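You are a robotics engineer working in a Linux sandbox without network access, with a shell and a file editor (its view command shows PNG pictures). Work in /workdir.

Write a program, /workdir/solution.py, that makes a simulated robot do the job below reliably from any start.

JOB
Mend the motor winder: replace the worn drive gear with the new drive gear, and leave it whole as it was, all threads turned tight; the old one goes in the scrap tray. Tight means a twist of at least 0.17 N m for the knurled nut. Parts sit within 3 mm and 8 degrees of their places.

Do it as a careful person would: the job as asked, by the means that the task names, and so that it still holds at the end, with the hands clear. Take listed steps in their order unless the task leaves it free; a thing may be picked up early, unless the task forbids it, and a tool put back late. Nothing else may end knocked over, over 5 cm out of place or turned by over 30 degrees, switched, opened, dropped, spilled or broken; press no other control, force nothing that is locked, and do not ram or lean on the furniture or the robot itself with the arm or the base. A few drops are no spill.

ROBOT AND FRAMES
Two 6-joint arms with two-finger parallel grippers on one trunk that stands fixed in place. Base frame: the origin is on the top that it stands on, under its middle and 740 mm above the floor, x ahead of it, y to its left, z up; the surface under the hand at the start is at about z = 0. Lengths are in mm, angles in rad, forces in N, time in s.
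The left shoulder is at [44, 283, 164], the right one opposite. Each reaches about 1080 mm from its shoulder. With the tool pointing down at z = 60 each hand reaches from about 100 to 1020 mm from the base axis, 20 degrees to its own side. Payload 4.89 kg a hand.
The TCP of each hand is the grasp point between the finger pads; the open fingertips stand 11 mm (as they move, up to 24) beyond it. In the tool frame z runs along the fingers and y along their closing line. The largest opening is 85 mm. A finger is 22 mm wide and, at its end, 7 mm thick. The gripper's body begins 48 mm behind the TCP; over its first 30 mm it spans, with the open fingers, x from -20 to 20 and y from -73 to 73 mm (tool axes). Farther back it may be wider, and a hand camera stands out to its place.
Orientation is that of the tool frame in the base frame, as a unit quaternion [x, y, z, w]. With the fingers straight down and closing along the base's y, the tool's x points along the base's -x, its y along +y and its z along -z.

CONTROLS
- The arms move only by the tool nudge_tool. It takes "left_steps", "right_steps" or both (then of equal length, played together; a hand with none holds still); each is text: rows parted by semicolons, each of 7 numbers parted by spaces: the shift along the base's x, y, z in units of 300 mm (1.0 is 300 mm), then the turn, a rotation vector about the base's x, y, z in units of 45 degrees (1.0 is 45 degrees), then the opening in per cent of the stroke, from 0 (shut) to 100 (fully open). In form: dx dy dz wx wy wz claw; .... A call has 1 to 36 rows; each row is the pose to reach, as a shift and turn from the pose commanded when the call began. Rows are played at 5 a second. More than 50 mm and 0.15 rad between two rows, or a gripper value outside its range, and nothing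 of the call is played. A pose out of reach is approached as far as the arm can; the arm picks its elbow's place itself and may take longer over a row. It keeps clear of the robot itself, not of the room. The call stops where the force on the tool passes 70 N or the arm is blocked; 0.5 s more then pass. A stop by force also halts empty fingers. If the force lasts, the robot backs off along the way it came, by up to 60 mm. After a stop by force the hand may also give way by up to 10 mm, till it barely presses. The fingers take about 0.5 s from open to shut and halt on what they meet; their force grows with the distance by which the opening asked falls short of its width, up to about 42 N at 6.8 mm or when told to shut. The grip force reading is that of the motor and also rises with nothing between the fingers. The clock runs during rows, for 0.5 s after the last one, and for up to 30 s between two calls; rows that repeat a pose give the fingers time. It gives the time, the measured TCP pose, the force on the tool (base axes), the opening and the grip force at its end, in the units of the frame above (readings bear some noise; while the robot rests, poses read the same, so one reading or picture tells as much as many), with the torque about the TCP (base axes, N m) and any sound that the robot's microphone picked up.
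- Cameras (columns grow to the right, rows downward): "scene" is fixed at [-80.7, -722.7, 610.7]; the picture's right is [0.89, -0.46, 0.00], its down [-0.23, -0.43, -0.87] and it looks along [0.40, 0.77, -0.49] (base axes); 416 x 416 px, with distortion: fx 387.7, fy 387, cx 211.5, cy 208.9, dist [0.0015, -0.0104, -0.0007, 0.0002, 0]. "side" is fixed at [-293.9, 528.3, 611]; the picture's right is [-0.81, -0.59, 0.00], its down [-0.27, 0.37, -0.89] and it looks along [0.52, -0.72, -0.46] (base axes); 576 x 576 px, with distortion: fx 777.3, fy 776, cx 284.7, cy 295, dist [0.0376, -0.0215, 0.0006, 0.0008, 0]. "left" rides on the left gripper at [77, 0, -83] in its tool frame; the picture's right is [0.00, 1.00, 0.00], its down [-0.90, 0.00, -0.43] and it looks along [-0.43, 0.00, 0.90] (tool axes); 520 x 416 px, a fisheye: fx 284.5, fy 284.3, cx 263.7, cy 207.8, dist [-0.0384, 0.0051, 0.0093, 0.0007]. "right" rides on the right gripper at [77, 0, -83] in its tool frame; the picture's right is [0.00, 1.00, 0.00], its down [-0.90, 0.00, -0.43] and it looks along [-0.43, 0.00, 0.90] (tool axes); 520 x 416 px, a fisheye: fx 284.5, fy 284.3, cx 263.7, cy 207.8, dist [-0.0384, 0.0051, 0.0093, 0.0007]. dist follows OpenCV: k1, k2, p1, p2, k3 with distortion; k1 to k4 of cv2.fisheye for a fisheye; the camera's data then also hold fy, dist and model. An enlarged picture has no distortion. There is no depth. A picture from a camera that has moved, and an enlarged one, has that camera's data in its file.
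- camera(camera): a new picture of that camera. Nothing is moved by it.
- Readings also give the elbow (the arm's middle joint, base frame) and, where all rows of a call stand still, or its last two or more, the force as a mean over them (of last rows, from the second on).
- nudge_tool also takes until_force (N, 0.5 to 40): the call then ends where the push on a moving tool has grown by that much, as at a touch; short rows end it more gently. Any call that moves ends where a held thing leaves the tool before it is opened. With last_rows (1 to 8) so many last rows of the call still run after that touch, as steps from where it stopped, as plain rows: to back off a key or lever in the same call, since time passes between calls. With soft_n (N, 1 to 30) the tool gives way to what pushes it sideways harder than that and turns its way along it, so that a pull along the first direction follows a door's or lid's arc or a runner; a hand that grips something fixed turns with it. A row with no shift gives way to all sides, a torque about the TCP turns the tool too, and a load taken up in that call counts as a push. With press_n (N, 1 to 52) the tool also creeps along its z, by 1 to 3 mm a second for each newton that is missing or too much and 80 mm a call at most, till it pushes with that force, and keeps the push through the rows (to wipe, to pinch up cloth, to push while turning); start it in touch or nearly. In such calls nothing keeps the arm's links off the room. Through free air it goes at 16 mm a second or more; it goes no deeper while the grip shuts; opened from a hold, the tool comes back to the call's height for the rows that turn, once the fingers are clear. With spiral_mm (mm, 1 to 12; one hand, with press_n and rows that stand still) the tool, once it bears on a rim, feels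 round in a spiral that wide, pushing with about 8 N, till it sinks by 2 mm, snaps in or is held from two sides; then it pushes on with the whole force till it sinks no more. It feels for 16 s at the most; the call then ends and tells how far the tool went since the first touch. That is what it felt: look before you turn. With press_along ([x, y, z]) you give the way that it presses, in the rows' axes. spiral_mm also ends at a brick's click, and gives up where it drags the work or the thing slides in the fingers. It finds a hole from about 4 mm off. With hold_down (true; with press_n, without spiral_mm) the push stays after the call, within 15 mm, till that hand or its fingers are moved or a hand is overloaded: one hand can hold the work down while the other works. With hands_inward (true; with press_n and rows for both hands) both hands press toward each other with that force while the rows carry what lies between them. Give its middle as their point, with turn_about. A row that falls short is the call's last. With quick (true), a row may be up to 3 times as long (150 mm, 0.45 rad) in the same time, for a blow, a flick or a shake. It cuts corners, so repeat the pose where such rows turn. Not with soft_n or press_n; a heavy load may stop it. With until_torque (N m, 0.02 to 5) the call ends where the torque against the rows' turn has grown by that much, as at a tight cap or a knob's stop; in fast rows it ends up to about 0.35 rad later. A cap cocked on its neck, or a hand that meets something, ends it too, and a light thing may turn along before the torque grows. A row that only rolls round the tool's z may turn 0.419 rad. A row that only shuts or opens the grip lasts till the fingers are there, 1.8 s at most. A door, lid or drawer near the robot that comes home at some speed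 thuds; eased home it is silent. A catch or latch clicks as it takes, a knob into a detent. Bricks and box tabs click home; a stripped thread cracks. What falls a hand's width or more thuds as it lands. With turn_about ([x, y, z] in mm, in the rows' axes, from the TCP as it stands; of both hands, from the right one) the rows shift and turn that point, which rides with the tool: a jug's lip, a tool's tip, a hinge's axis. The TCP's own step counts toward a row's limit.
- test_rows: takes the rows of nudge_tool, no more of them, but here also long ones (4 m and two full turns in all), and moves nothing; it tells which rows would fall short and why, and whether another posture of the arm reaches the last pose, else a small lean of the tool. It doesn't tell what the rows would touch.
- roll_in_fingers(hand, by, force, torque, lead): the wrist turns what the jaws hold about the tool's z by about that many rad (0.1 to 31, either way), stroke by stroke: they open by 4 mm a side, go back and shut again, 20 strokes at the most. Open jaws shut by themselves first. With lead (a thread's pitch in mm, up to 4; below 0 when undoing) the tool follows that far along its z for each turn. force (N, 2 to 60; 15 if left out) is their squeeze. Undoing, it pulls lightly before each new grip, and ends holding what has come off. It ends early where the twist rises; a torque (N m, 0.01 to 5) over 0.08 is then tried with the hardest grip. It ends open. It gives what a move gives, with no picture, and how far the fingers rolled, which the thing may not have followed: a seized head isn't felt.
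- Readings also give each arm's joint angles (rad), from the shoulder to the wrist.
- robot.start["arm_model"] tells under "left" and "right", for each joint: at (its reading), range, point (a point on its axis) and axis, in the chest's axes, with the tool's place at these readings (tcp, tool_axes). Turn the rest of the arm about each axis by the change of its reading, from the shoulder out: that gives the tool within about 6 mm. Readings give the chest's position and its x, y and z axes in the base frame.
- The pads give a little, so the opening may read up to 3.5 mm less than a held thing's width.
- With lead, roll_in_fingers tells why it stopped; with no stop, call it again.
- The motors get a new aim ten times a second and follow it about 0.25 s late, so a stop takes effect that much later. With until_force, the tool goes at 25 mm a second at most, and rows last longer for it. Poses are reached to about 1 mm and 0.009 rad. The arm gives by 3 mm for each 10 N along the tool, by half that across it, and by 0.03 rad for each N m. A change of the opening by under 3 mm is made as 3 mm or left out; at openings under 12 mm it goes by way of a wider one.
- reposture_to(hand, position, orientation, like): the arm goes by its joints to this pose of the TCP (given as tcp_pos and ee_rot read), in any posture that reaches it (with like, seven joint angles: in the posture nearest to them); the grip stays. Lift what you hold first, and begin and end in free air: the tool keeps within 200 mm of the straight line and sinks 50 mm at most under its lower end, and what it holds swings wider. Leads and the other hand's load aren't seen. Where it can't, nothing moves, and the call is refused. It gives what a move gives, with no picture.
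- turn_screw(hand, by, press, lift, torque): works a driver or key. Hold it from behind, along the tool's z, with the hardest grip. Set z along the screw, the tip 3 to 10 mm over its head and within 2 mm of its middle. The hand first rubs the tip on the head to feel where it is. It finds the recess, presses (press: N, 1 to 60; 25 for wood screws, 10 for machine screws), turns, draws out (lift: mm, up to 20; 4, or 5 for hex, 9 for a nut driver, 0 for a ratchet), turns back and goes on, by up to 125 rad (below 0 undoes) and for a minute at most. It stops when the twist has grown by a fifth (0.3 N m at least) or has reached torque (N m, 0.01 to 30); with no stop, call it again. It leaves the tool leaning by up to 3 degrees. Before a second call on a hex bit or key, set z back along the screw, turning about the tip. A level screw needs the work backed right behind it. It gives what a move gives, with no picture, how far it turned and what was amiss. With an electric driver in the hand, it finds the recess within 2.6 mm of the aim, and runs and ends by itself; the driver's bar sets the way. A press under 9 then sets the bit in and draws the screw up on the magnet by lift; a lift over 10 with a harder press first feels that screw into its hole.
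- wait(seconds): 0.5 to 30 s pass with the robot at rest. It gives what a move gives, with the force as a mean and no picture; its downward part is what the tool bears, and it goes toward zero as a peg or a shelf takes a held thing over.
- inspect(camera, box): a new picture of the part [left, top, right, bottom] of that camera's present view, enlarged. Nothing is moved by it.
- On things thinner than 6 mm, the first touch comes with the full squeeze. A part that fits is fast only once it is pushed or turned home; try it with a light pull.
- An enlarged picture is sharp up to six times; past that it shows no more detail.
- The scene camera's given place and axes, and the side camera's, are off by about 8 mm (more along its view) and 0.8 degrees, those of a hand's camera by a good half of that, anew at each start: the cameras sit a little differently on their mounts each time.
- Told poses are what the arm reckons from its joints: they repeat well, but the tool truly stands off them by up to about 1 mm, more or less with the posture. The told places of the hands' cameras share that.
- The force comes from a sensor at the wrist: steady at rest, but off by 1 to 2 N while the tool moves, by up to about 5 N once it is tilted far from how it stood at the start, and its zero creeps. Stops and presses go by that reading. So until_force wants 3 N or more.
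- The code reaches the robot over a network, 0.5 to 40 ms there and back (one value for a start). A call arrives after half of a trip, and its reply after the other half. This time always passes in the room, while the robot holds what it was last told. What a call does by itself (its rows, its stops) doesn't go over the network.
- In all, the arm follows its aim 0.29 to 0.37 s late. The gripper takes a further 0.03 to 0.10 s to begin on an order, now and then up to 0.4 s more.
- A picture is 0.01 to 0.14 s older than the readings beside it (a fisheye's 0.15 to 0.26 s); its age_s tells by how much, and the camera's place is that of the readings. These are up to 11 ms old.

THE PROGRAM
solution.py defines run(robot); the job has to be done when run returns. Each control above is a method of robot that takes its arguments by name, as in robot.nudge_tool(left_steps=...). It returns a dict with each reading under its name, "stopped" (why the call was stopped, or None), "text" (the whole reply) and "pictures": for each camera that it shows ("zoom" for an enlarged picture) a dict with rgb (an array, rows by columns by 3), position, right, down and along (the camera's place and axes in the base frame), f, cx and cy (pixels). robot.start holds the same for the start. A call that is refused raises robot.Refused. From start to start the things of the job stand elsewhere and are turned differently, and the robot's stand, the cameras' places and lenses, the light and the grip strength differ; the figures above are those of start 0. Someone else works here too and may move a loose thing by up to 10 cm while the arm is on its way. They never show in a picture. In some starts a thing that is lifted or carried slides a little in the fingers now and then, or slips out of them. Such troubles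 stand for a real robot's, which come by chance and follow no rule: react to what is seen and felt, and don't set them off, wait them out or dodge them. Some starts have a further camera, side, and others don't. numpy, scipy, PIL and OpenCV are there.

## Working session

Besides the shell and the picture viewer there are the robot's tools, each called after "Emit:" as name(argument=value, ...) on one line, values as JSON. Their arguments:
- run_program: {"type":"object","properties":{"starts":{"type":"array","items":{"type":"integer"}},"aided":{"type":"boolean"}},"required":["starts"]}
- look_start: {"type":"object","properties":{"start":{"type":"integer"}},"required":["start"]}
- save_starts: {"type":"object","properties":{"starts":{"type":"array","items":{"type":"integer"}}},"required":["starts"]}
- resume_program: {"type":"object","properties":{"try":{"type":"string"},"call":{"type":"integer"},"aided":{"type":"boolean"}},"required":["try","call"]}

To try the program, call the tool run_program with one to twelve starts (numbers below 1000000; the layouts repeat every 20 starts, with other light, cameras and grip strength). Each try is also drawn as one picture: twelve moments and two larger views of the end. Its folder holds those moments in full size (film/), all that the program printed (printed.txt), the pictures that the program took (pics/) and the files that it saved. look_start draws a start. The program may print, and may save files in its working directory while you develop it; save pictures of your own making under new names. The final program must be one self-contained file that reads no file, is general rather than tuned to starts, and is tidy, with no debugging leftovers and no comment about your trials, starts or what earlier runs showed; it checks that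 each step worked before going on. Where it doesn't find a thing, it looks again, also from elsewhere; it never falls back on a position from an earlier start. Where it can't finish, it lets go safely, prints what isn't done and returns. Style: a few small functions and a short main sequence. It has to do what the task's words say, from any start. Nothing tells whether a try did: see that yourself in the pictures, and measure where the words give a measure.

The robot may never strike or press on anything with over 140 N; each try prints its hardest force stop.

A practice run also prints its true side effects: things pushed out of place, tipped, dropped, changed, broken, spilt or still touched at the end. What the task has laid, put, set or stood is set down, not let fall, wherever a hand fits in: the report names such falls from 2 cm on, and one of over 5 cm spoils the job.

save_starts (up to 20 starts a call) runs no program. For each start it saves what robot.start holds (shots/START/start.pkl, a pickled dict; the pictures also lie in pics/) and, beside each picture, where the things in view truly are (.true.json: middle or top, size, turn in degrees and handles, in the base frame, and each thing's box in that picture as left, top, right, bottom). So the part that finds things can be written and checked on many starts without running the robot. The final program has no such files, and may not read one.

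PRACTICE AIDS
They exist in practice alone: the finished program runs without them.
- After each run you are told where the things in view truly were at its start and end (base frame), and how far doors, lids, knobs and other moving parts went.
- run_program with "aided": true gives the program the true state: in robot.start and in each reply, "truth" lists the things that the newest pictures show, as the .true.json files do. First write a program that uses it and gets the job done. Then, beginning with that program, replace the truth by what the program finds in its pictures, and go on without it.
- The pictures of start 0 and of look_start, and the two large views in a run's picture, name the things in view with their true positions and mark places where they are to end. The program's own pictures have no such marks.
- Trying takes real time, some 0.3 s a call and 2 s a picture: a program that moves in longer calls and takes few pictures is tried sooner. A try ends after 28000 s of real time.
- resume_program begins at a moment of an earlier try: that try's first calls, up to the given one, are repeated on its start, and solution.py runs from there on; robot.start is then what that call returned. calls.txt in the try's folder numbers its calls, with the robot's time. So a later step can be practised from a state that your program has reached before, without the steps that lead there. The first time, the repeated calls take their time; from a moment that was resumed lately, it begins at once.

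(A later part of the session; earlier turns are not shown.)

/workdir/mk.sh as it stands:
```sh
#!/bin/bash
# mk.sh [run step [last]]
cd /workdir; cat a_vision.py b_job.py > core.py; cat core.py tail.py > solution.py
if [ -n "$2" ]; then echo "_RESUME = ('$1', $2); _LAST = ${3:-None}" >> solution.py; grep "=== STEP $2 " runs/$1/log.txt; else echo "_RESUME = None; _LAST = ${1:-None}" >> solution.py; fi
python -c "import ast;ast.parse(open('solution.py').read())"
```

```bash
cd /workdir && cat a_vision.py
```

```text
"""Swap the motor winder's worn drive gear for the new one, with the right hand and its camera.

Lengths are in mm, angles in degrees unless named otherwise, and poses are 4 x 4 matrices.
A part's frame stands at its foot, on its axis; the winder's stands on the table under its middle;
the hand's stands at the TCP with z up the wrist and the camera on its -x side.
"""
import itertools
from dataclasses import dataclass

import cv2
import numpy as np
from numpy.linalg import inv, norm
from scipy import ndimage
from scipy.linalg import eigvalsh
from scipy.optimize import least_squares
from scipy.spatial.transform import Rotation


# ---------------------------------------------------------------- poses

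def motion(v):
    """The pose with the shift v[:3] and the rotation vector v[3:] (rad)."""
    T = np.eye(4)
    T[:3, :3] = cv2.Rodrigues(np.array(v[3:], float))[0]
    T[:3, 3] = v[:3]
    return T


def pose(x=0.0, y=0.0, z=0.0, yaw=0.0):
    return motion([x, y, z, 0, 0, np.radians(yaw)])


def leaning(angle):
    return motion([0, 0, 0, 0, np.radians(angle), 0])


def rotvec(T):
    return Rotation.from_matrix(T[:3, :3]).as_rotvec()


def heading(T):
    """The yaw of T's y axis, counted within the wrist's range."""
    return (np.degrees(np.arctan2(-T[0, 1], T[1, 1])) + 135) % 360 - 135


def tilt(T):
    return np.degrees(np.arccos(np.clip(T[2, 2], -1, 1)))


def raised(T, z):
    """The pose T brought to the height z."""
    return pose(z=z - T[2, 3]) @ T


def apply(T, points):
    return np.asarray(points) @ T[:3, :3].T + T[:3, 3]


def grid(step, x, y, z=0):
    """Shifts of up to x, y and z either way."""
    axes = [np.arange(-(half // step), half // step + 1) * step for half in (x, y, z)]
    return np.stack(np.meshgrid(*axes), -1).reshape(-1, 3)


# ---------------------------------------------------------------- shapes

@dataclass
class Shape:
    """Marks along a thing's edges, and convex solids (rows of planes) that hide them.

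    A mark is a point, the edge's tangent there and, on a round side only, the way that side faces.
    """
    marks: np.ndarray
    solids: list

    @property
    def points(self):
        return self.marks[:, 0]

    def __add__(self, other):
        return Shape(np.r_[self.marks, other.marks], self.solids + other.solids)

    def __getitem__(self, chosen):
        return Shape(self.marks[chosen], self.solids)

    @property
    def middle(self):
        return (self.points.min(0) + self.points.max(0)) / 2

    @property
    def size(self):
        return norm(self.points[:, :2], axis=1).max()

    def at(self, T):
        back = inv(T)
        return Shape(self.marks @ T[:3, :3].T + [T[:3, 3], [0] * 3, [0] * 3], [s @ back for s in self.solids])


def box(hx, hy, x=0.0, y=0.0):
    return np.array([[hx, hy], [-hx, hy], [-hx, -hy], [hx, -hy]]) + [x, y]


def ring(r, x=0.0, y=0.0, corners=24):
    angles = np.arange(corners) * 2 * np.pi / corners
    return np.c_[x + r * np.cos(angles), y + r * np.sin(angles)]


def edge(outline, z, step=2.0):
    """A level, closed edge."""
    marks = []
    for a, b in zip(outline, np.roll(outline, -1, 0)):
        count = max(1, int(norm(b - a) / step))
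        marks += [[[*(a + (b - a) * (i + 0.5) / count), z], [*((b - a) / norm(b - a)), 0], [0] * 3]
                  for i in range(count)]
    return Shape(np.array(marks), [])


def solid(outline, low, high):
    """An upright convex prism whose edges are not looked for."""
    sides = np.roll(outline, -1, 0) - outline
    out = np.c_[sides[:, 1], -sides[:, 0]] / norm(sides, axis=1)[:, None]
    planes = np.r_[np.c_[out, 0 * out[:, 0], -(out * outline).sum(1)], [[0, 0, 1, -high], [0, 0, -1, low]]]
    return Shape(np.zeros((0, 3, 3)), [planes])


def prism(outline, low, high, step=2.0):
    return solid(outline, low, high) + edge(outline, low, step) + edge(outline, high, step)


def block(outline, low, high):
    """A prism with its upright edges, which show when it lies on its side."""
    marks = [[[x, y, z], [0, 0, 1], [0] * 3] for x, y in outline for z in np.arange(low + 0.8, high - 0.5)]
    return prism(outline, low, high) + Shape(np.array(marks), [])


def rod(r, low, high, x=0.0):
    """An upright cylinder with the lines along its side."""
    marks = [[[x + r * c, r * s, z], [0, 0, 1], [c, s, 0]] for c, s in ring(1) for z in np.arange(low + 1, high, 1.5)]
    return Shape(np.array(marks), solid(ring(r, x), low, high).solids)


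def teeth():
    radii = np.array([22.2, 23.9, 25.36, 25.36, 23.9, 22.2])
    angles = np.arange(32)[:, None] * np.pi / 16 + np.array([-1.26, -1.0, -0.52, 0.52, 1.0, 1.26]) / radii
    return np.c_[(radii * np.cos(angles)).ravel(), (radii * np.sin(angles)).ravel()]


def finger(side, opening):
    gap = opening / 2
    return (solid(box(11.5, 4.3, 0, side * (gap + 3.7)), -24, 16)
            + solid(box(14, 12, 0, side * (gap + 13)), -4, 50)
            + solid(box(20, 32, 0, side * (gap + 32)), 18, 85))


CRANK_ARM = np.r_[ring(11.05, 23.9, corners=16)[np.arange(-4, 5)], ring(7.57, -36.1, corners=16)[4:13]]
CRANK = (prism(CRANK_ARM, 0, 9, 1.5) + edge(box(4.6, 4.6), 9, 1) + edge(box(4.6, 4.6), 0, 1)
         + rod(10.5, 9, 19.7, 23.9) + solid(ring(9.1, 23.9), 9, 22.2) + edge(ring(9.1, 23.9), 22.2)
         + rod(8, 12.5, 28.8, -36.1) + solid(ring(6.05, -36.1), 9, 32) + edge(ring(6.05, -36.1), 32))
NUT = (prism(ring(12.5, corners=12), 4, 13, 1.2) + Shape(rod(12.3, 4, 13).marks, []) + edge(ring(3.4, corners=16), 13)
       + rod(6.5, 0, 4) + edge(ring(6.5), 0) + edge(ring(3.4, corners=16), 0))
COVER = block(box(17, 82), 0, 4.7) + block(box(11.6, 11.6, 0, 20), 4.7, 18.5)
for z in (0, 4.7):
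    COVER += edge(ring(7.5, 0, -22), z) + edge(ring(3.6, 0, 72, 16), z) + edge(ring(3.6, 0, -72, 16), z)
HUB = (rod(7, 8, 33) + edge(ring(6.4), 33.2) + prism(box(4.3, 4.3), 33.2, 42.9, 0.8) + edge(ring(3.2, corners=16), 0))
GEAR = HUB + solid(ring(26), 0, 8) + edge(teeth(), 8) + edge(teeth(), 0)
BLANK = HUB + prism(ring(24, corners=48), 0, 8, 1)
TRAY = edge(box(54.7, 49.7), 29, 3) + edge(box(52.5, 47.5), 29, 3) + solid(box(50, 45), 0, 4) + edge(box(40, 35), 0, 20)
BODY = (prism(box(36, 92), 0, 4) + prism(box(29, 84), 41, 45) + solid(box(22, 74), 0, 41)
        + solid(ring(25, 0, 10, 8), 46, 55) + solid(box(3, 25, 0, 0), 45, 65))
for side in (-1, 1):
    TRAY += solid(box(3, 49, 51.5 * side), 0, 29) + solid(box(54, 3, 0, 46.5 * side), 0, 29)
    BODY += solid(box(6, 6, 0, 72 * side), 45, 66) + solid(box(2.5, 2.5, 0, 72 * side), 66, 82)
    BODY += edge(ring(3.2, 28, 84 * side, 12), 4.7) + edge(ring(3.2, -28, 84 * side, 12), 4.7)
GEAR_SEAT, COVER_SEAT, CRANK_SEAT = pose(0, -22, 55), pose(0, 0, 66), pose(0, -22, 88)
NUT_SEATS = pose(0, -72, 71), pose(0, 72, 71)
WINDER = (BODY + GEAR[:0].at(GEAR_SEAT) + COVER.at(COVER_SEAT) + CRANK.at(CRANK_SEAT)
          + NUT.at(NUT_SEATS[0]) + NUT.at(NUT_SEATS[1]))


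# ---------------------------------------------------------------- seeing

@dataclass
class Mounting:
    """The camera's pose on the tool, and the small tilt between the tool's told and true axes."""
    camera: np.ndarray
    tilt: np.ndarray

    def tool(self, told):
        T = self.tilt @ told
        T[:3, 3] = told[:3, 3]
        return T


class View:
    """An enlarged picture of the hand camera, with the tool's pose and the fingers as they stood."""

    def __init__(self, picture, aim, told, opening, mounting):
        self.image = cv2.GaussianBlur(picture["rgb"].astype(np.float32), (0, 0), 0.8)
        self.f, self.centre = picture["f"], np.array([picture["cx"], picture["cy"]])
        self.aim, self.told, self.mounting = aim, told, mounting
        self.in_front = (finger(1, opening) + finger(-1, opening)).at(told)
        self.grain = np.median(norm(np.gradient(self.image, axis=1), axis=2))
        self.fields = {}

    @property
    def tool(self):
        return self.mounting.tool(self.told)

    @property
    def eye(self):
        return self.tool @ self.mounting.camera

    def project(self, points):
        p = apply(inv(self.eye), points)
        return self.f * p[..., :2] / p[..., 2:] + self.centre

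    def sample(self, points):
        """The colours at a sheet of points; not a number outside the picture."""
        uv = self.project(points).astype(np.float32)
        return cv2.remap(self.image, uv, None, cv2.INTER_LINEAR, borderValue=(np.nan,) * 3)

    def scale(self, point):
        """Pixels to a millimetre at that point."""
        return self.f / apply(inv(self.eye), point)[..., 2]

    def contrast(self, points):
        """How fast the colour changes, per millimetre, at a sheet of points."""
        smooth = cv2.GaussianBlur(np.log(self.image + 25), (0, 0), 0.7)
        slope = cv2.dilate(norm(np.dstack(np.gradient(smooth, axis=(0, 1))), axis=2), np.ones((2, 2)))
        uv = self.project(points).astype(np.float32)
        return cv2.remap(slope, uv, None, cv2.INTER_LINEAR, borderValue=np.nan) * self.scale(points)

    def normals(self, shape):
        d = self.project(shape.points + 0.1 * shape.marks[:, 1]) - self.project(shape.points)
        return np.c_[d[:, 1], -d[:, 0]] / norm(d, axis=1)[:, None]

    def open_to(self, points, solids):
        """Which of the points no solid hides."""
        free, rays = np.ones(len(points), bool), self.eye[:3, 3] - points
        for planes in solids:
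            rate = rays @ planes[:, :3].T + 1e-9
            t = -(points @ planes[:, :3].T + planes[:, 3] + 0.25) / rate
            free &= np.where(rate < 0, t, 0).max(1, initial=0) >= np.where(rate > 0, t, 1).min(1, initial=1)
        return free

    def outlines(self, shape, solids):
        """Indices of the marks that stand out as edges from here and that no solid hides."""
        rays = self.eye[:3, 3] - shape.points
        slant = abs(np.einsum("ijk,ik->ij", shape.marks[:, 1:], rays)) / norm(rays, axis=1)[:, None]
        chosen = np.flatnonzero((slant < [0.9, 0.13]).all(1))
        return chosen[self.open_to(shape.points[chosen], solids)]

    def field(self, blur):
        """Edge direction at each pixel as a double angle, about 1 long near a clear edge."""
        blur = round(max(blur, 1.0) * 2) / 2
        if blur not in self.fields:
            smooth = cv2.GaussianBlur(np.log(self.image + 25), (0, 0), blur / 2)
            gy, gx = np.gradient(smooth * blur, axis=(0, 1))
            tensor = np.dstack([(gx * gx - gy * gy).sum(2), 2 * (gx * gy).sum(2), (gx * gx + gy * gy).sum(2)])
            tensor = cv2.GaussianBlur(tensor, (0, 0), blur / 2)
            self.fields[blur] = tensor[..., :2] / (tensor[..., 2:] + 0.005)
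        return self.fields[blur]

    def match(self, shape, shifts, blur, most=120):
        """How well the shape's edges lie on the picture's after each of the shifts (blur in mm)."""
        seen = self.outlines(shape, shape.solids)
        shape = shape[seen[::len(seen) // most + 1]]
        n = self.normals(shape)
        eye = self.eye
        x, y, z = np.float32(shifts @ eye[:3, :3]).T[..., None] + np.float32(apply(inv(eye), shape.points)).T[:, None]
        u, v = (np.float32(self.f) * w / z + np.float32(c) for w, c in zip((x, y), self.centre))
        found = cv2.remap(self.field(blur * self.scale(shape.middle)), u, v, cv2.INTER_LINEAR)
        wanted = np.float32(np.c_[n[:, 0] ** 2 - n[:, 1] ** 2, 2 * n.prod(1)])
        return found.reshape(len(shifts), -1) @ wanted.ravel() / len(n)

    def edges(self, shape, reach):
        """Indices of the points in sight, the edge pixels within reach of them, normals and weights."""
        seen = self.outlines(shape, shape.solids + self.in_front.solids)
        seen = seen[(abs(self.project(shape.points[seen]) - 260) < 254).all(1)]
        if not len(seen):
            return seen, np.zeros((0, 2)), np.zeros((0, 2)), np.zeros(0)
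        uv, n = self.project(shape.points[seen]), self.normals(shape[seen])
        steps = np.arange(-reach - 2, reach + 3)
        across = (uv[:, None] + steps[:, None] * n[:, None]).astype(np.float32)
        profile = cv2.remap(self.image, across, None, cv2.INTER_LINEAR, borderMode=cv2.BORDER_REPLICATE)
        slope = norm(profile[:, 2:] - profile[:, :-2], axis=2) / 2
        before, peak, after = slope[:, :-2], slope[:, 1:-1], slope[:, 2:]
        merit = np.sqrt(peak) * (peak >= before) * (peak >= after) * np.exp(-(steps[2:-2] / (reach + 0.7)) ** 2)
        best = np.arange(len(seen)), merit.argmax(1)
        bend = np.minimum(before + after - 2 * peak, -1e-6)[best]
        offset = steps[2:-2][best[1]] + np.clip((before - after)[best] / (2 * bend), -0.5, 0.5)
        weight = np.clip((peak[best] - 2 * self.grain) / (3 + 3 * self.grain), 0, 1) * (merit[best] > 0)
        return seen, uv + offset[:, None] * n, n, weight

    def misses(self, points, edges):
        seen, found, n, weight = edges
        return weight * ((self.project(points[seen]) - found) * n).sum(1)

    def hits(self, shape):
        """The marks in sight, their pixels, and from 0 to 1 whether the picture has an edge at each."""
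        seen, found, n, weight = self.edges(shape, 2)
        off = ((self.project(shape.points[seen]) - found) * n).sum(1)
        return shape.marks[seen], found, np.minimum(6 * weight, 1) * np.exp(-(off / 1.2) ** 2)

    def explained(self, shape):
        """How much of the picture's edges the shape accounts for, less its edges that are missing."""
        _, pixels, hits = self.hits(shape)
        canvas = np.zeros(self.image.shape[:2], np.float32)
        canvas[tuple(pixels.round().astype(int).T[::-1])] = hits
        return cv2.dilate(canvas, np.ones((5, 5))).sum() / 5 - (1 - hits).sum()


def robust(misses, reach):
    """Residuals under which stray edges count for little."""
    return np.sign(misses) * np.sqrt(np.log1p((misses * 4 / reach) ** 2))


def moved(T, shape, v):
    """A shape's pose T shifted by v[:3] and turned by v[3:] (rad) about the shape's middle."""
    middle = apply(T, shape.middle)
    return pose(*middle) @ motion(v) @ pose(*-middle) @ T


def refine(views, shape, start, slack, reaches=(4, 3, 2, 2)):
    """Fit a shape's pose to the pictures; slack tells how far it may move along and about the base's axes."""
    def misses(v):
        points = apply(moved(start, shape, v * slack), shape.points)
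        return np.concatenate([view.misses(points, e) for view, e in zip(views, edges)])

    v = np.zeros(6)
    for reach in reaches:
        edges = [view.edges(shape.at(moved(start, shape, v * slack)), reach) for view in views]
        v = least_squares(lambda v: np.r_[robust(misses(v), reach), 1.5 * v], v, max_nfev=8).x
    return moved(start, shape, v * slack)


def best_fit(views, shape, poses, shifts, blur, most=120):
    scores = np.array([sum(view.match(shape.at(T), shifts, blur, most) for view in views) for T in poses])
    i, j = np.unravel_index(scores.argmax(), scores.shape)
    return pose(*shifts[j]) @ poses[i]


STANDING = np.array([3, 3, 0.02, 1e-4, 1e-4, 0.1])
FREE = np.array([3, 3, 3, 0.03, 0.03, 0.1])


def agreement(views, shape):
    """The share of the shape's edges that the pictures show, among those that run in the worst direction."""
    marks, _, hits = (np.concatenate(column) for column in zip(*(view.hits(shape) for view in views)))
    run = marks[:, 1, :2]
    return eigvalsh(run.T * hits @ run, run.T @ run + 2 * np.eye(2))[0]


def coarseness(shape):
    """The step and blur of a first search for the shape."""
    return np.clip(shape.size / 7, 2, 3.5)


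def search(views, shape, start, symmetry, span):
    """Rough poses of a shape, turned about the vertical and shifted within the span, the likeliest first."""
    step = coarseness(shape)
    turns = np.arange(0, np.radians(symmetry), step / shape.size)
    poses = [moved(start, shape, [0, 0, 0, 0, 0, turn]) for turn in turns]
    shifts = grid(step, *np.divide(span, [1, 1, 2])) * [1, 1, 2]
    scores = np.array([sum(view.match(shape.at(T), shifts, step, 80) for view in views) for T in poses])
    while scores.max() > 0:
        i, j = np.unravel_index(scores.argmax(), scores.shape)
        scores[np.ix_(np.cos(turns - turns[i]) > -0.5, norm(shifts - shifts[j], axis=1) < 15)] = 0
        yield pose(*shifts[j]) @ poses[i]


def settle(views, shape, T, blur):
    """Climb from a rough pose to a better one, however the thing may be tilted."""
    radii = norm(np.cross((shape.points - shape.middle)[:, None], np.eye(3)), axis=2).max(0)
    for _ in range(6):
        turns = [moved(T, shape, [0, 0, 0, *T[:3, :3] @ v]) for v in grid(1, 1, 1, 1) * 0.8 * blur / radii]
        T, before = best_fit(views, shape, turns, 0.6 * blur * grid(1, 2, 2, 2), blur), T
        if np.allclose(T, before):
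            break
    return T


def track(views, shape, guess, slack, span):
    """A thing's pose within the span and a few degrees of the guess, with its agreement."""
    turns = [moved(guess, shape, [0, 0, 0, 0, 0, turn]) for turn in np.arange(-5, 6) * 0.6 / shape.size]
    T = refine(views, shape, best_fit(views, shape, turns, grid(0.5, span, span), 0.5, 300), slack, (6, 4, 3, 2))
    return agreement(views, shape.at(T)), T


def squared(view, gear):
    """The gear's pose turned by whole teeth till its axes lie along the square on its top."""
    sheet = grid(0.125, 6, 6).reshape(97, 97, 3)
    gy, gx = np.gradient(np.nan_to_num(view.sample(apply(gear, sheet + [0, 0, 42.7]))), axis=(0, 1))
    slope = (gx + 1j * gy)[abs(norm(sheet, axis=2) - 4.6) < 1.2]
    turn = np.degrees(np.angle((slope ** 4 / (abs(slope) ** 2.5 + 1e-6)).sum())) / 4
    return gear @ pose(yaw=round(turn / 11.25) * 11.25)


def calibrate(views, rough):
    """Set the views' mounting so that they agree on the winder, and return the winder's pose."""
    mounting, told = views[0].mounting, views[0].mounting.camera
    edges = []
    for view in views:
        turns = [rough @ pose(yaw=a) for a in np.arange(-4.5, 5, 1.5)]
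        apparent = best_fit([view], WINDER, turns, grid(2, 26, 26), 2, 200)
        apparent = best_fit([view], WINDER, [apparent], grid(2, 16, 16, 24), 1.5, 200)
        edges.append(view.edges(WINDER.at(refine([view], WINDER, apparent, 3 * FREE, (8, 6, 4, 3, 2))), 2))

    def assume(v):
        mounting.camera = told @ motion([*8 * v[:3], *0.02 * v[3:6]])
        mounting.tilt = motion([0, 0, 0, *0.005 * v[6:8], 0])
        return rough @ pose(*20 * v[8:10], 0, 10 * v[10])

    def misses(v):
        points = apply(assume(v), WINDER.points)
        return np.concatenate([view.misses(points, e) for view, e in zip(views, edges)])

    v = least_squares(lambda v: np.r_[misses(v), v], np.zeros(11), loss="soft_l1").x
    for reach in (4, 3, 2, 2):
        winder = WINDER.at(assume(v))
        edges = [view.edges(winder, reach) for view in views]
        v = least_squares(lambda v: np.r_[robust(misses(v), reach), v], v, max_nfev=10).x
    return assume(v)
```

```bash
cd /workdir && sed -n 312,425p b_job.py
```

```text
END_GRIPS = {side: Grip(pose(0, 60, 8, 90 * side), 360, 34, side * np.arange(130, 170, 10)) for side in (1, -1)}
# One that stands on its side, with no room round its raised block, is moved by its upper edge.
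EDGE_GRIPS = [Grip(pose(9 * side, y, 2.4) @ leaning(-90 * side) @ pose(yaw=90), 180, 4.7, (180,))
              for side in (1, -1) for y in (-8, -35, 48)]


def gear(name):
    grips = Grip(pose(z=22.5), 45, 14, ANY_LEAN), Grip(pose(z=4), 45, 50.5)
    return Thing(name, GEAR, 90, 0.36, grips, (0, 118), 20)


def nut(name):
    return Thing(name, NUT, 30, 0.33, (Grip(pose(z=8, yaw=15), 30, 24.25, ANY_LEAN),), (0, 90, 180), 12, -90)


def crank():
    grips = (Grip(pose(-10, 0, 5.4), 180, 19.4, ANY_LEAN), Grip(pose(-36.1, 0, 21, 90), 180, 16),
             Grip(pose(-4.6, 0, 8, 90), 180, 78.6))
    return Thing("crank", CRANK, 360, 0.45, grips, (0, 90, 180, 270), 10, 0)


def cover():
    grips = (Grip(pose(0, 20, 12, 90), 180, 24.1, ANY_LEAN), *PLATE_GRIPS, *END_GRIPS.values(), *EDGE_GRIPS,
             Grip(pose(0, 20, 12), 180, 24.1))
    return Thing("cover", COVER, 360, 0.5, grips, (0, 110, 180, 250), 22)


class Job:
    def __init__(self, robot):
        self.hand = Hand(robot)
        self.winder, self.tray = Thing("winder", WINDER, 360, 0.45), Thing("scrap tray", TRAY, 180, 0.36)
        self.crank, self.cover, self.nuts = crank(), cover(), [nut("right nut"), nut("left nut")]
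        self.worn, self.new = gear("worn gear"), gear("new gear")
        self.table = self.view = self.held = self.grip = None
        self.tried = []

    # ---- looking

    def survey(self, overlook, tiles=TILES):
        self.hand.travel(overlook)
        return [self.hand.look(tile, 210) for tile in tiles]

    def find_winder(self):
        """Find the winder and calibrate the camera on it; returns the survey that showed it."""
        hand, winder = self.hand, self.winder
        for overlook in OVERLOOKS:
            hand.mounting.camera = hand.told_camera
            views, close = self.survey(overlook), []
            rough = winder.sightings(views)[0]
            for yaw, y, z in ((180, 45, 190), (180, -45, 160), (90, 0, 170), (0, -45, 190), (0, 45, 160)):
                hand.travel(pose(*apply(rough, [0, y, z]), yaw))
                close.append(hand.look(apply(rough, [0, 0, 60]), 115))
            for end in (0, 180):        # from afar, its two ends look alike
                hand.mounting.camera = hand.told_camera
                winder.pose = calibrate(close, rough @ pose(yaw=end))
                share, turned = (agreement(close, WINDER.at(winder.pose @ pose(yaw=yaw))) for yaw in (0, 180))
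                if share > max(turned, winder.sure):
                    return views
        raise Trouble("the winder was not found")

    def prepare(self):
        """Put the left hand aside, find the things and map the table."""
        hand = self.hand
        aside = steps(told_pose(hand.reply, "left"), pose(480, 290, 480), least=12)
        hand.play(steps(hand.pose, OVERLOOKS[0], least=12), left_steps=text(aside, 85))
        views = self.find_winder()
        self.winder.shape = BODY
        parts = [self.worn, self.cover, self.crank, *self.nuts]
        for part, seat in zip(parts, (GEAR_SEAT, COVER_SEAT, CRANK_SEAT, *NUT_SEATS)):
            part.pose, part.seat = self.winder.pose @ seat, self.winder.pose @ seat
        self.new.seat = self.worn.seat
        for thing in (self.tray, self.new):
            thing.pose = next(T for T in thing.sightings(views) if tilt(T) < 5)
        self.table = Table(views, [self.winder, self.tray, self.new, *parts])

    def look(self, thing, point, margin):
        """A view of the thing's place that knows what other things hide."""
        self.view = self.hand.look(point, thing.shape.size + margin)
        for other in self.table.things:
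            if other is not thing:
                self.view.in_front += other.shape[:0].at(other.pose)
        return self.view

    def sees(self, thing, margin=22, span=5):
        """Measure a resting thing's pose anew, and tell whether it is there."""
        share, found = track([self.look(thing, thing.middle, margin)], thing.shape, thing.pose, STANDING, span)
        edge_on = thing is self.cover and abs(found[2, 2]) < 0.5
        there = share > thing.sure / (4 if edge_on else 1)
        if there:
            thing.pose = found
        return there

    def expect(self, thing, margin=22, span=5):
        if not self.sees(thing, margin, span):
            raise Trouble(f"the {thing.name} is not where it should be")

    def sits_well(self, part):
        """Measure how the part sits in the fingers, and tell whether it is straight enough to be fitted."""
        part.pose = self.hand.pose @ self.held
        view = self.hand.look(part.middle, part.shape.size + 8)
        share, found = track([view], part.shape, view.tool @ self.held, FREE, 6)
        if share > part.sure:
            part.pose, self.held = found, inv(view.tool) @ found
        return share > part.sure and tilt(self.held) < 7

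    def places(self, thing):
        """Where to seek a thing: where it was last, where surveys may show it, and on the winder."""
        yield thing.middle
        for overlook, shift in zip(OVERLOOKS, ([0, 0, 0], [40, -150, 0], [170, 0, 0])):
            for T in thing.sightings(self.survey(overlook, [*np.add(TILES, shift), thing.middle * [1, 1, 0]]))[:5]:
                yield apply(T, thing.shape.middle)
            yield from apply(self.winder.pose, grid(55, 0, 55))

    def find(self, thing):
```

```bash
cd /workdir && sed -i 's/^             Grip(pose(0, 20, 12), 180, 24.1))/             Grip(pose(0, 20, 12), 180, 28))/' b_job.py && sed -n 333,337p b_job.py && ls runs | tail -5 && grep "=== STEP" runs/039_start316/log.txt; ls runs/039_start316 | head -30; cat tail.py; wc -l runs/039_start316/calls.txt
```

```text
def cover():
    grips = (Grip(pose(0, 20, 12, 90), 180, 24.1, ANY_LEAN), *PLATE_GRIPS, *END_GRIPS.values(), *EDGE_GRIPS,
             Grip(pose(0, 20, 12), 180, 28))
    return Thing("cover", COVER, 360, 0.5, grips, (0, 110, 180, 250), 22)

037_start332
037_start334
037_start347
039_start316
x316
=== STEP 4 park cover after call 236 cpu 1
=== STEP 5 scrap worn gear after call 309 cpu 178
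=== STEP 6 fit new gear after call 341 cpu 183
=== STEP 7 fit cover after call 367 cpu 184
calls.txt
film
film.png
log.txt
pics
printed.txt
rec.pkl
solution.py


# ================================================================ development only
import pickle as _pk, sys as _sys, time as _time, traceback as _tb
_log = open('log.txt', 'w')
_REC = dict(views=[], fits=[], states={})
def _say(*a): print(*a, file=_log, flush=True)
def _who():
    f, out = _sys._getframe(2), []
    while f:
        n = f.f_code.co_name
        if not n.startswith(('_', '<')) and n not in ('run', 'play', 'main'): out.append(n)
        if n == 'run': break
        f = f.f_back
    return '.'.join(out[:4][::-1])
def _p(T):
    l = np.degrees(rotvec(pose(yaw=-heading(T)) @ T))
    return '%.1f %.1f %.1f y%.1f t(%.1f %.1f)' % (*T[:3, 3], heading(T), l[0], l[1])
class _Proxy:
    def __init__(s, r, n=0): s._r, s.n, s.start, s.Refused, s.truth = r, n, r.start, r.Refused, None
    def __getattr__(s, name):
        def _call(**k):
            s.n += 1
            try: o = getattr(s._r, name)(**k)
            except Exception as e:
                _say(s.n, _who(), name, 'EXC', str(e)[:200]); raise
            opt = {a: b for a, b in k.items() if not a.endswith('steps')}
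            if name == 'test_rows': _say(s.n, _who(), 'TEST', o['text'][:90].replace('\n', ' '))
            elif name in ('inspect', 'camera'):
                s.truth = o.get('truth')
                _say(s.n, _who(), 'PIC', '; '.join('%s %s y%s t%s f%s' % (t['name'][:9], [int(v) for v in t['centre']], t['yaw'], t['tilt'], t['foot_top_z'][0]) for t in s.truth or [] if 'centre' in t and any(w in t['name'] for w in _WATCH)))
            else:
                extra = [l for l in o['text'].split('\n') if l and not l.startswith(('left', 'right_', 'chest', 'time', 'head', 'right joints', 'stopped', 'stops so'))]
                _say(s.n, _who(), 't%.0f' % o['time'], _p(told_pose(o)), 'F', o['right_force'], 'Tz', o['right_torque'][2], 'op', o['right_opening'], opt or '', ('STOP ' + o['stopped'][:90]) if o['stopped'] else '', ' '.join(extra)[:250])
            return o
        return _call
_WATCH = ['drive', 'tray']
_look0, _track0 = Hand.look, track
def _look(s, point, radius):
    v = _look0(s, point, radius); v.n = s.robot.n
    _REC['views'].append(dict(n=v.n, who=_who(), f=v.f, c=v.centre, told=v.told, opening=s.reply['right_opening'], truth=s.robot.truth, point=point, radius=radius))
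    _REC['mounting'] = (s.mounting.camera, s.mounting.tilt)
    return v
Hand.look = _look
def _name(shape): return [k for k, v in globals().items() if v is shape][0]
def _track(views, shape, guess, *a, **k):
    q, T = _track0(views, shape, guess, *a, **k); view = views[0]
    if _sys._getframe(1).f_code.co_name not in ('sees', 'sits_well'): return q, T
    _say('    FIT', _name(shape), '%.2f' % q, _p(T), ' from guess', _p(inv(guess) @ T), ' in hand', _p(inv(view.tool) @ T))
    _REC['fits'].append(dict(n=view.n, shape=_name(shape), guess=guess, T=T, q=q, who=_who()))
    return q, T
track = _track
_find0 = Job.find
def _find(job, thing):
    _say('    FIND', thing.name, 'last', _p(thing.pose)); _find0(job, thing); _say('    FOUND', thing.name, thing.middle.round(1), 'tilt %.0f' % tilt(thing.pose), 'cpu %.0f' % _time.process_time())
Job.find = _find
_choose0 = Job.choose
def _choose(job, options, without, *a):
    g, w = _choose0(job, options, without, *a)
    _say('    CHOSE of', len(options), _p(g), 'w', w.width, 'room %.1f' % job.table.room(apply(g, hull(w.width)), without), 'lean %.0f' % tilt(inv(without[0].pose) @ g)); return g, w
Job.choose = _choose
def _dump(job):
    r, job.hand.robot = job.hand.robot, None
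    d = {k: v for k, v in job.__dict__.items()}
    import copy
    b = _pk.dumps(_plain(d)); job.hand.robot = r
    return b
def _plain(d):
    h = d['hand']
    return dict(things={k: (t.pose, t.seat) for k, t in _things(d).items()}, held=d['held'], free=d['table'] and d['table'].free,
                hand=dict(opening=h.opening, lens=h.lens, told_camera=h.told_camera), mounting=(h.mounting.camera, h.mounting.tilt))
def _things(d): return {t.name: t for v in d.values() for t in (v if isinstance(v, list) else [v]) if isinstance(t, Thing)}
def run(robot):
    first = 0
    if _RESUME:
        n, blob = _pk.load(open('/workdir/runs/%s/rec.pkl' % _RESUME[0], 'rb'))['states'][_RESUME[1]]; st = _pk.loads(blob); first = _RESUME[1]
        real = robot.start; px = _Proxy(robot, n); px.start = dict(real, pictures=dict(right=st['hand']['lens'])); job = Job(px)
        job.hand.__dict__.update(st['hand']); job.hand.mounting = Mounting(*st['mounting']); job.held = st['held']; job.winder.shape = BODY
        for k, t in _things(job.__dict__).items(): t.pose, t.seat = st['things'][k]
        job.table = Table.__new__(Table); job.table.free = st['free']; job.table.things = list(_things(job.__dict__).values())
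    else:
        px = _Proxy(robot); job = Job(px)
    try:
        for i, (words, step, *arguments) in list(enumerate(plan(job)))[first:_LAST]:
            _REC['states'][i] = (px.n, _dump(job))
            name = arguments[0].name if arguments else ''
            _WATCH[:] = [name.split()[0 if 'gear' in name else -1], 'tray' if 'worn' in name else '#'] if name else ['new', 'tray']
            _say('=== STEP', i, arguments[1].__name__ if arguments else step.__name__, name, 'after call', px.n, 'cpu %.0f' % _time.process_time())
            step(*arguments)
        job.withdraw(); print('finished', px.n, job.hand.reply['time'])
    except Exception:
        _say(_tb.format_exc()); print('step', i, 'call', px.n, _tb.format_exc().split('\n')[-2])
    finally:
        _pk.dump(_REC, open('rec.pkl', 'wb'))
588 runs/039_start316/calls.txt
```

```bash
cd /workdir && ./mk.sh 039_start316 7 8 && sed -n 365,369p runs/039_start316/calls.txt | cut -c1-150
```

```text
=== STEP 7 fit cover after call 367 cpu 184
365 729.2 s nudge_tool
366 730.1 s nudge_tool
367 730.1 s inspect
368 731.3 s nudge_tool
369 731.4 s test_rows
```

Emit:
resume_program(try="039_start316", call=367, aided=true)

```text
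start 316: the program ran to its end; ended at 1064 s after 181 calls; force stops 0; side effects: none; picture: runs/040_start316/film.png
truly, at the start (base frame, mm): double gear middle [202.0, -30.0, 56.0], turned -90.0 degrees; new drive gear middle [107.0, -25.0, 22.0], turned 79.0 degrees; winder cover middle [202.0, -40.0, 76.0], turned -90.0 degrees; winder crank middle [197.0, -62.0, 104.0], turned 180.0 degrees; knurled nut middle [202.0, 32.0, 77.0], turned -90.0 degrees; knurled nut middle [202.0, -112.0, 77.0], turned -90.0 degrees; worn drive gear middle [202.0, -62.0, 77.0], turned -90.0 degrees; scrap tray top [160.0, 123.0, 4.0], turned -93.0 degrees; winder leaflet middle [485.0, 13.0, 133.0], turned -92.0 degrees; clamp bar middle [407.0, -365.0, 16.0], turned 0.0 degrees; clamp bar middle [357.0, -365.0, 16.0], turned 0.0 degrees; wing rib middle [242.0, -328.0, 18.0], turned -90.0 degrees; root rib middle [242.0, -355.0, 18.0], turned -90.0 degrees; wing rib middle [242.0, -382.0, 18.0], turned -90.0 degrees
truly, at the end (base frame, mm): double gear middle [202.0, -30.0, 56.0], turned -90.0 degrees; new drive gear middle [202.0, -62.0, 77.0], turned 0.0 degrees; winder cover middle [202.0, -40.0, 76.0], turned -90.0 degrees; winder crank middle [290.0, -181.0, 16.0], turned -180.0 degrees; knurled nut middle [321.0, 74.0, 7.0], turned 171.0 degrees; knurled nut middle [284.0, -12.0, 7.0], turned 68.0 degrees; worn drive gear middle [159.0, 123.0, 26.0], turned -90.0 degrees; scrap tray top [159.0, 123.0, 4.0], turned -93.0 degrees; winding hook middle [202.0, 2.0, 38.0], turned to 0.0 degrees (shut 0.0, open 360.0); winder leaflet middle [485.0, 13.0, 133.0], turned -92.0 degrees; scrap tray middle [159.0, 123.0, 15.0], turned -93.0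 degrees
truly, parts that move: winding hook turns from 0 (shut) to 360 (open) degrees: 0 at the start, 0 to 0 on the way, 0 at the end
finished 548 1064.4
```

View /workdir/runs/040_start316/film.png

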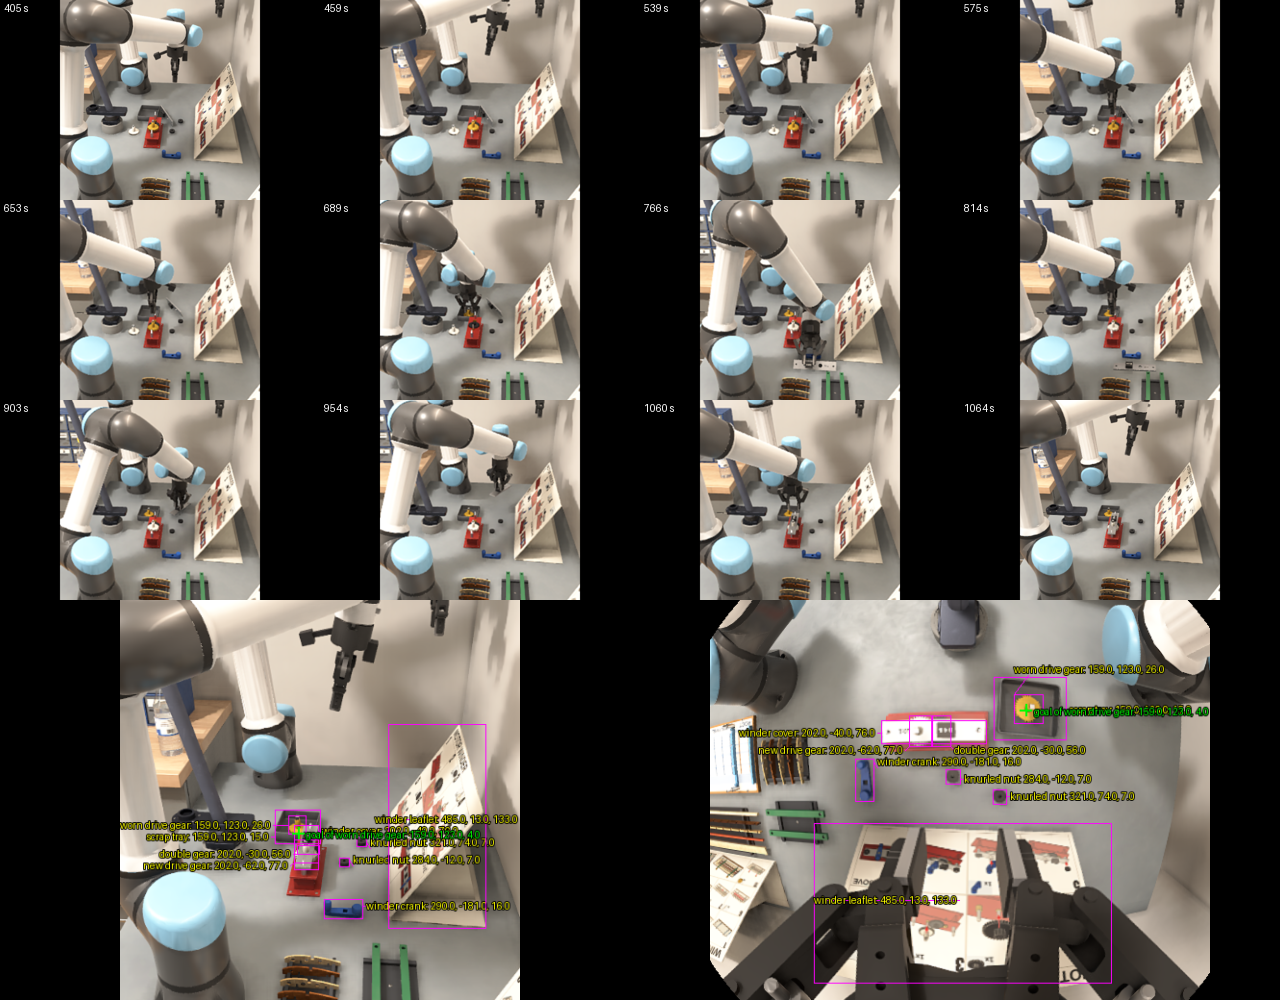

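```bash
cd /workdir && ./mk.sh && cp core.py solution.py && cp core.py old/final_v4.py && awk 'length>120' core.py; grep -n "open(\|pickle\|truth" solution.py | grep -v "hand.open\|self.open\|def open"; python3 -m pyflakes solution.py 2>/dev/null; grep -c "" solution.py; grep -n "CHOSE\|FOUND\|Trouble" runs/040_start316/log.txt | cut -c1-160
```

```text
1145
4:    CHOSE of 9 256.5 201.8 30.6 y30.5 t(0.0 -10.0) w 28 room 19.2 lean 100
10:    CHOSE of 9 256.5 201.4 30.6 y30.3 t(0.0 -10.0) w 28 room 19.0 lean 100
39:    FOUND cover [ 305.9 -241.6    9.2] tilt 0 cpu 37
42:    CHOSE of 16 285.9 -242.1 31.1 y1.4 t(-0.0 0.0) w 24.1 room 12.4 lean 0
48:    CHOSE of 16 285.0 -241.9 31.1 y1.4 t(-0.0 -0.0) w 24.1 room 11.8 lean 0
76:    CHOSE of 8 308.1 180.1 31.1 y60.1 t(0.0 -0.0) w 24.1 room 30.7 lean 0
82:    CHOSE of 8 308.1 180.1 31.1 y60.1 t(0.0 -0.0) w 24.1 room 30.7 lean 0
115:    CHOSE of 8 308.1 215.6 31.1 y60.2 t(0.0 -0.0) w 24.1 room 30.7 lean 0
121:    CHOSE of 8 308.4 215.9 31.1 y60.2 t(0.0 -0.0) w 24.1 room 30.4 lean 0
154:    CHOSE of 8 308.3 215.9 31.1 y60.2 t(0.0 -0.0) w 24.1 room 30.5 lean 0
160:    CHOSE of 8 308.1 215.6 31.1 y60.2 t(0.0 -0.0) w 24.1 room 30.8 lean 0
188:    CHOSE of 8 308.6 180.1 31.1 y60.4 t(-0.0 -0.0) w 24.1 room 30.1 lean 0
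194:    CHOSE of 8 308.7 179.9 31.1 y60.4 t(-0.0 -0.0) w 24.1 room 30.0 lean 0
```

```bash
cd /workdir && sed -n 40,230p runs/040_start316/log.txt | grep -v TEST | grep "FIT\|PIC\|shut\|STOP" | cut -c1-220
```

```text
404 expect.sees.look.look PIC winder co [305, -241, 10] y1.0 t0 f0.0
    FIT COVER 0.86 304.9 -241.4 -0.0 y91.4 t(-0.0 0.0)  from guess 0.3 1.0 -0.0 y-0.0 t(-0.0 -0.0)  in hand 18.7 0.6 -150.3 y89.6 t(0.3 -0.2)
410 expect.sees.look.look PIC winder co [305, -241, 10] y1.0 t0 f0.0
    FIT COVER 0.69 305.2 -241.7 -0.0 y91.4 t(-0.0 0.0)  from guess -0.3 -0.2 0.0 y0.0 t(-0.0 0.0)  in hand 20.4 0.0 -53.5 y90.1 t(-0.3 0.2)
413 take.shut_on.shut.open t835 285.3 -242.3 30.8 y1.8 t(0.2 -0.0) F [0.4, -0.1, 0.0] Tz 0.04 op 24.0   
418 fit.put_on.sits_well.look PIC winder co [202, -41, 126] y-90.0 t2 f113.0
    FIT COVER 0.43 202.3 -39.6 118.9 y0.8 t(0.6 -0.5)  from guess 0.3 0.2 0.5 y0.7 t(0.2 -0.9)  in hand 19.7 0.2 -30.3 y90.3 t(0.3 -0.6)
422 bring.park.set_down.feel t857 308.3 180.5 34.6 y59.9 t(0.1 -0.5) F [0.2, -0.6, 0.2] Tz 0.03 op 24.0 {'until_force': 4} STOP stopped in row 6 (right hand): the force on the tool changed by as much as was asked; the  
427 release.sees.look.look PIC winder co [318, 198, 10] y60.0 t0 f0.0
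    FIT COVER 0.85 318.1 197.5 0.0 y150.1 t(-0.0 -0.0)  from guess 0.1 -0.3 0.0 y0.5 t(-0.0 -0.0)  in hand 19.9 0.4 -150.4 y90.2 t(0.1 -0.2)
432 expect.sees.look.look PIC winder co [318, 198, 10] y60.0 t0 f0.0
    FIT COVER 0.85 318.1 197.4 -0.0 y150.1 t(-0.0 -0.0)  from guess -0.1 0.0 -0.0 y0.0 t(-0.0 0.0)  in hand 20.7 0.3 -149.5 y89.7 t(-0.1 -0.3)
438 expect.sees.look.look PIC winder co [318, 198, 10] y60.0 t0 f0.0
    FIT COVER 0.67 318.2 197.5 0.0 y150.0 t(-0.0 0.0)  from guess -0.0 -0.1 0.0 y-0.0 t(-0.0 0.0)  in hand 20.6 0.1 -53.8 y89.7 t(0.1 -0.0)
441 take.shut_on.shut.open t881 308.4 180.1 30.6 y60.3 t(0.2 -0.4) F [0.4, -0.2, 0.0] Tz 0.03 op 24.0   
446 fit.put_on.sits_well.look PIC winder co [202, -41, 124] y-89.0 t4 f109.0
    FIT COVER 0.40 201.4 -40.0 118.4 y0.4 t(0.7 0.4)  from guess -0.6 0.3 -0.9 y0.0 t(0.7 0.8)  in hand 19.4 -0.6 -31.6 y89.8 t(1.1 0.9)
450 bring.park.set_down.feel t904 308.4 180.1 39.3 y60.0 t(0.1 -0.2) F [0.5, -0.5, -0.6] Tz 0.03 op 24.0 {'until_force': 4} STOP stopped in row 3 (right hand): the force on the tool changed by as much as was asked; the  
455 bring.park.set_down.feel t914 308.4 216.2 38.4 y60.0 t(-0.4 -0.4) F [0.5, -0.5, -1.1] Tz 0.01 op 24.0 {'until_force': 4} STOP stopped in row 4 (right hand): the force on the tool changed by as much as was asked; the 
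460 release.sees.look.look PIC winder co [318, 234, 10] y60.0 t0 f0.0
    FIT COVER 0.84 318.1 233.0 -0.0 y150.2 t(-0.0 -0.0)  from guess -0.3 0.2 -0.0 y0.4 t(-0.0 -0.0)  in hand 18.8 0.8 -150.5 y90.2 t(0.5 -0.3)
465 expect.sees.look.look PIC winder co [318, 234, 10] y60.0 t0 f0.0
    FIT COVER 0.84 318.4 233.3 -0.0 y150.2 t(-0.0 -0.0)  from guess -0.1 -0.4 -0.0 y0.0 t(-0.0 -0.0)  in hand 22.4 -0.2 -150.0 y90.2 t(-0.6 0.0)
471 expect.sees.look.look PIC winder co [318, 234, 10] y60.0 t0 f0.0
    FIT COVER 0.67 318.4 233.3 0.0 y150.2 t(-0.0 0.0)  from guess -0.0 -0.0 0.0 y-0.0 t(-0.0 0.0)  in hand 19.3 -0.7 -53.1 y90.0 t(0.3 0.1)
474 take.shut_on.shut.open t938 308.8 215.7 31.5 y60.1 t(0.1 -0.2) F [0.6, -0.5, 0.0] Tz 0.03 op 24.0   
479 fit.put_on.sits_well.look PIC winder co [202, -40, 125] y-89.0 t3 f112.0
    FIT COVER 0.36 202.0 -39.3 117.9 y0.5 t(1.1 0.0)  from guess -0.6 0.5 -1.0 y0.0 t(1.1 0.2)  in hand 19.4 -0.2 -32.6 y90.1 t(1.3 0.3)
483 bring.park.set_down.feel t962 308.6 180.7 38.0 y60.3 t(-0.2 -0.1) F [0.6, -0.5, -0.3] Tz 0.02 op 24.0 {'until_force': 4} STOP stopped in row 4 (right hand): the force on the tool changed by as much as was asked; the 
488 bring.park.set_down.feel t971 308.3 216.3 36.5 y60.0 t(-0.1 -0.5) F [0.7, -0.1, 0.4] Tz 0.02 op 24.0 {'until_force': 4} STOP stopped in row 5 (right hand): the force on the tool changed by as much as was asked; the  
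493 release.sees.look.look PIC winder co [318, 233, 10] y60.0 t0 f0.0
    FIT COVER 0.84 318.3 233.3 0.0 y150.2 t(-0.0 -0.0)  from guess -0.6 -0.1 0.0 y0.1 t(-0.0 -0.0)  in hand 19.3 -0.6 -149.7 y90.2 t(0.2 0.1)
498 expect.sees.look.look PIC winder co [318, 233, 10] y60.0 t0 f0.0
    FIT COVER 0.84 318.0 233.0 -0.0 y150.2 t(-0.0 -0.0)  from guess 0.1 0.4 -0.0 y0.0 t(-0.0 -0.0)  in hand 20.7 0.6 -150.2 y90.2 t(-0.4 -0.2)
504 expect.sees.look.look PIC winder co [318, 233, 10] y60.0 t0 f0.0
    FIT COVER 0.68 318.0 232.8 -0.0 y150.2 t(-0.0 -0.0)  from guess -0.1 0.1 -0.0 y-0.0 t(-0.0 -0.0)  in hand 19.7 -0.4 -53.7 y90.0 t(0.3 0.3)
507 take.shut_on.shut.open t996 308.6 215.4 31.7 y60.1 t(0.0 0.3) F [0.5, -0.8, 0.1] Tz 0.05 op 24.0   
512 fit.put_on.sits_well.look PIC winder co [201, -40, 123] y-90.0 t4 f108.0
    FIT COVER 0.39 200.8 -39.6 118.2 y-0.0 t(0.1 0.9)  from guess -1.2 0.3 -0.3 y-0.4 t(0.5 1.1)  in hand 19.7 -0.7 -31.9 y89.6 t(0.2 1.1)
516 bring.park.set_down.feel t1019 308.5 179.9 34.9 y60.1 t(0.1 0.1) F [0.8, -0.7, 0.3] Tz 0.01 op 24.0 {'until_force': 4} STOP stopped in row 6 (right hand): the force on the tool changed by as much as was asked; the  
521 release.sees.look.look PIC winder co [318, 198, 10] y60.0 t0 f0.0
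    FIT COVER 0.84 318.4 197.5 -0.0 y150.4 t(-0.0 0.0)  from guess -0.8 -0.5 -0.0 y0.4 t(-0.0 0.0)  in hand 21.1 0.4 -150.2 y90.3 t(-0.3 -0.2)
526 expect.sees.look.look PIC winder co [318, 198, 10] y60.0 t0 f0.0
    FIT COVER 0.84 318.6 197.3 -0.0 y150.4 t(-0.0 0.0)  from guess -0.2 0.1 -0.0 y0.0 t(-0.0 -0.0)  in hand 20.1 0.8 -150.0 y89.8 t(0.1 -0.0)
532 expect.sees.look.look PIC winder co [318, 198, 10] y60.0 t0 f0.0
    FIT COVER 0.68 318.4 197.2 -0.0 y150.4 t(-0.0 0.0)  from guess 0.1 0.2 -0.0 y-0.1 t(-0.0 0.0)  in hand 20.3 0.3 -52.7 y90.2 t(-0.1 0.2)
535 take.shut_on.shut.open t1043 308.6 179.6 31.5 y60.7 t(0.2 0.0) F [0.1, -1.0, 0.3] Tz 0.07 op 24.0   
540 fit.put_on.sits_well.look PIC winder co [202, -40, 128] y-90.0 t0 f118.0
    FIT COVER 0.66 201.6 -39.7 118.8 y0.5 t(-0.3 0.4)  from guess -0.3 0.0 0.2 y0.2 t(-0.1 0.3)  in hand 20.1 -0.2 -31.3 y89.9 t(-0.2 0.4)
542 bring.fit.put_on.feel t1057 201.8 -19.7 97.4 y-89.9 t(0.4 0.2) F [0.5, -1.2, 2.2] Tz -0.01 op 24.0 {'until_force': 6} STOP stopped in row 9 (right hand): the force on the tool changed by as much as was asked; the  
547 expect.sees.look.look PIC winder co [202, -40, 76] y-90.0 t0 f66.0
    FIT COVER 0.71 201.9 -39.8 66.0 y0.1 t(-0.0 0.0)  from guess 0.2 0.3 0.0 y-0.1 t(-0.0 0.0)  in hand 19.8 -0.2 -83.7 y90.0 t(-0.1 0.4)
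```

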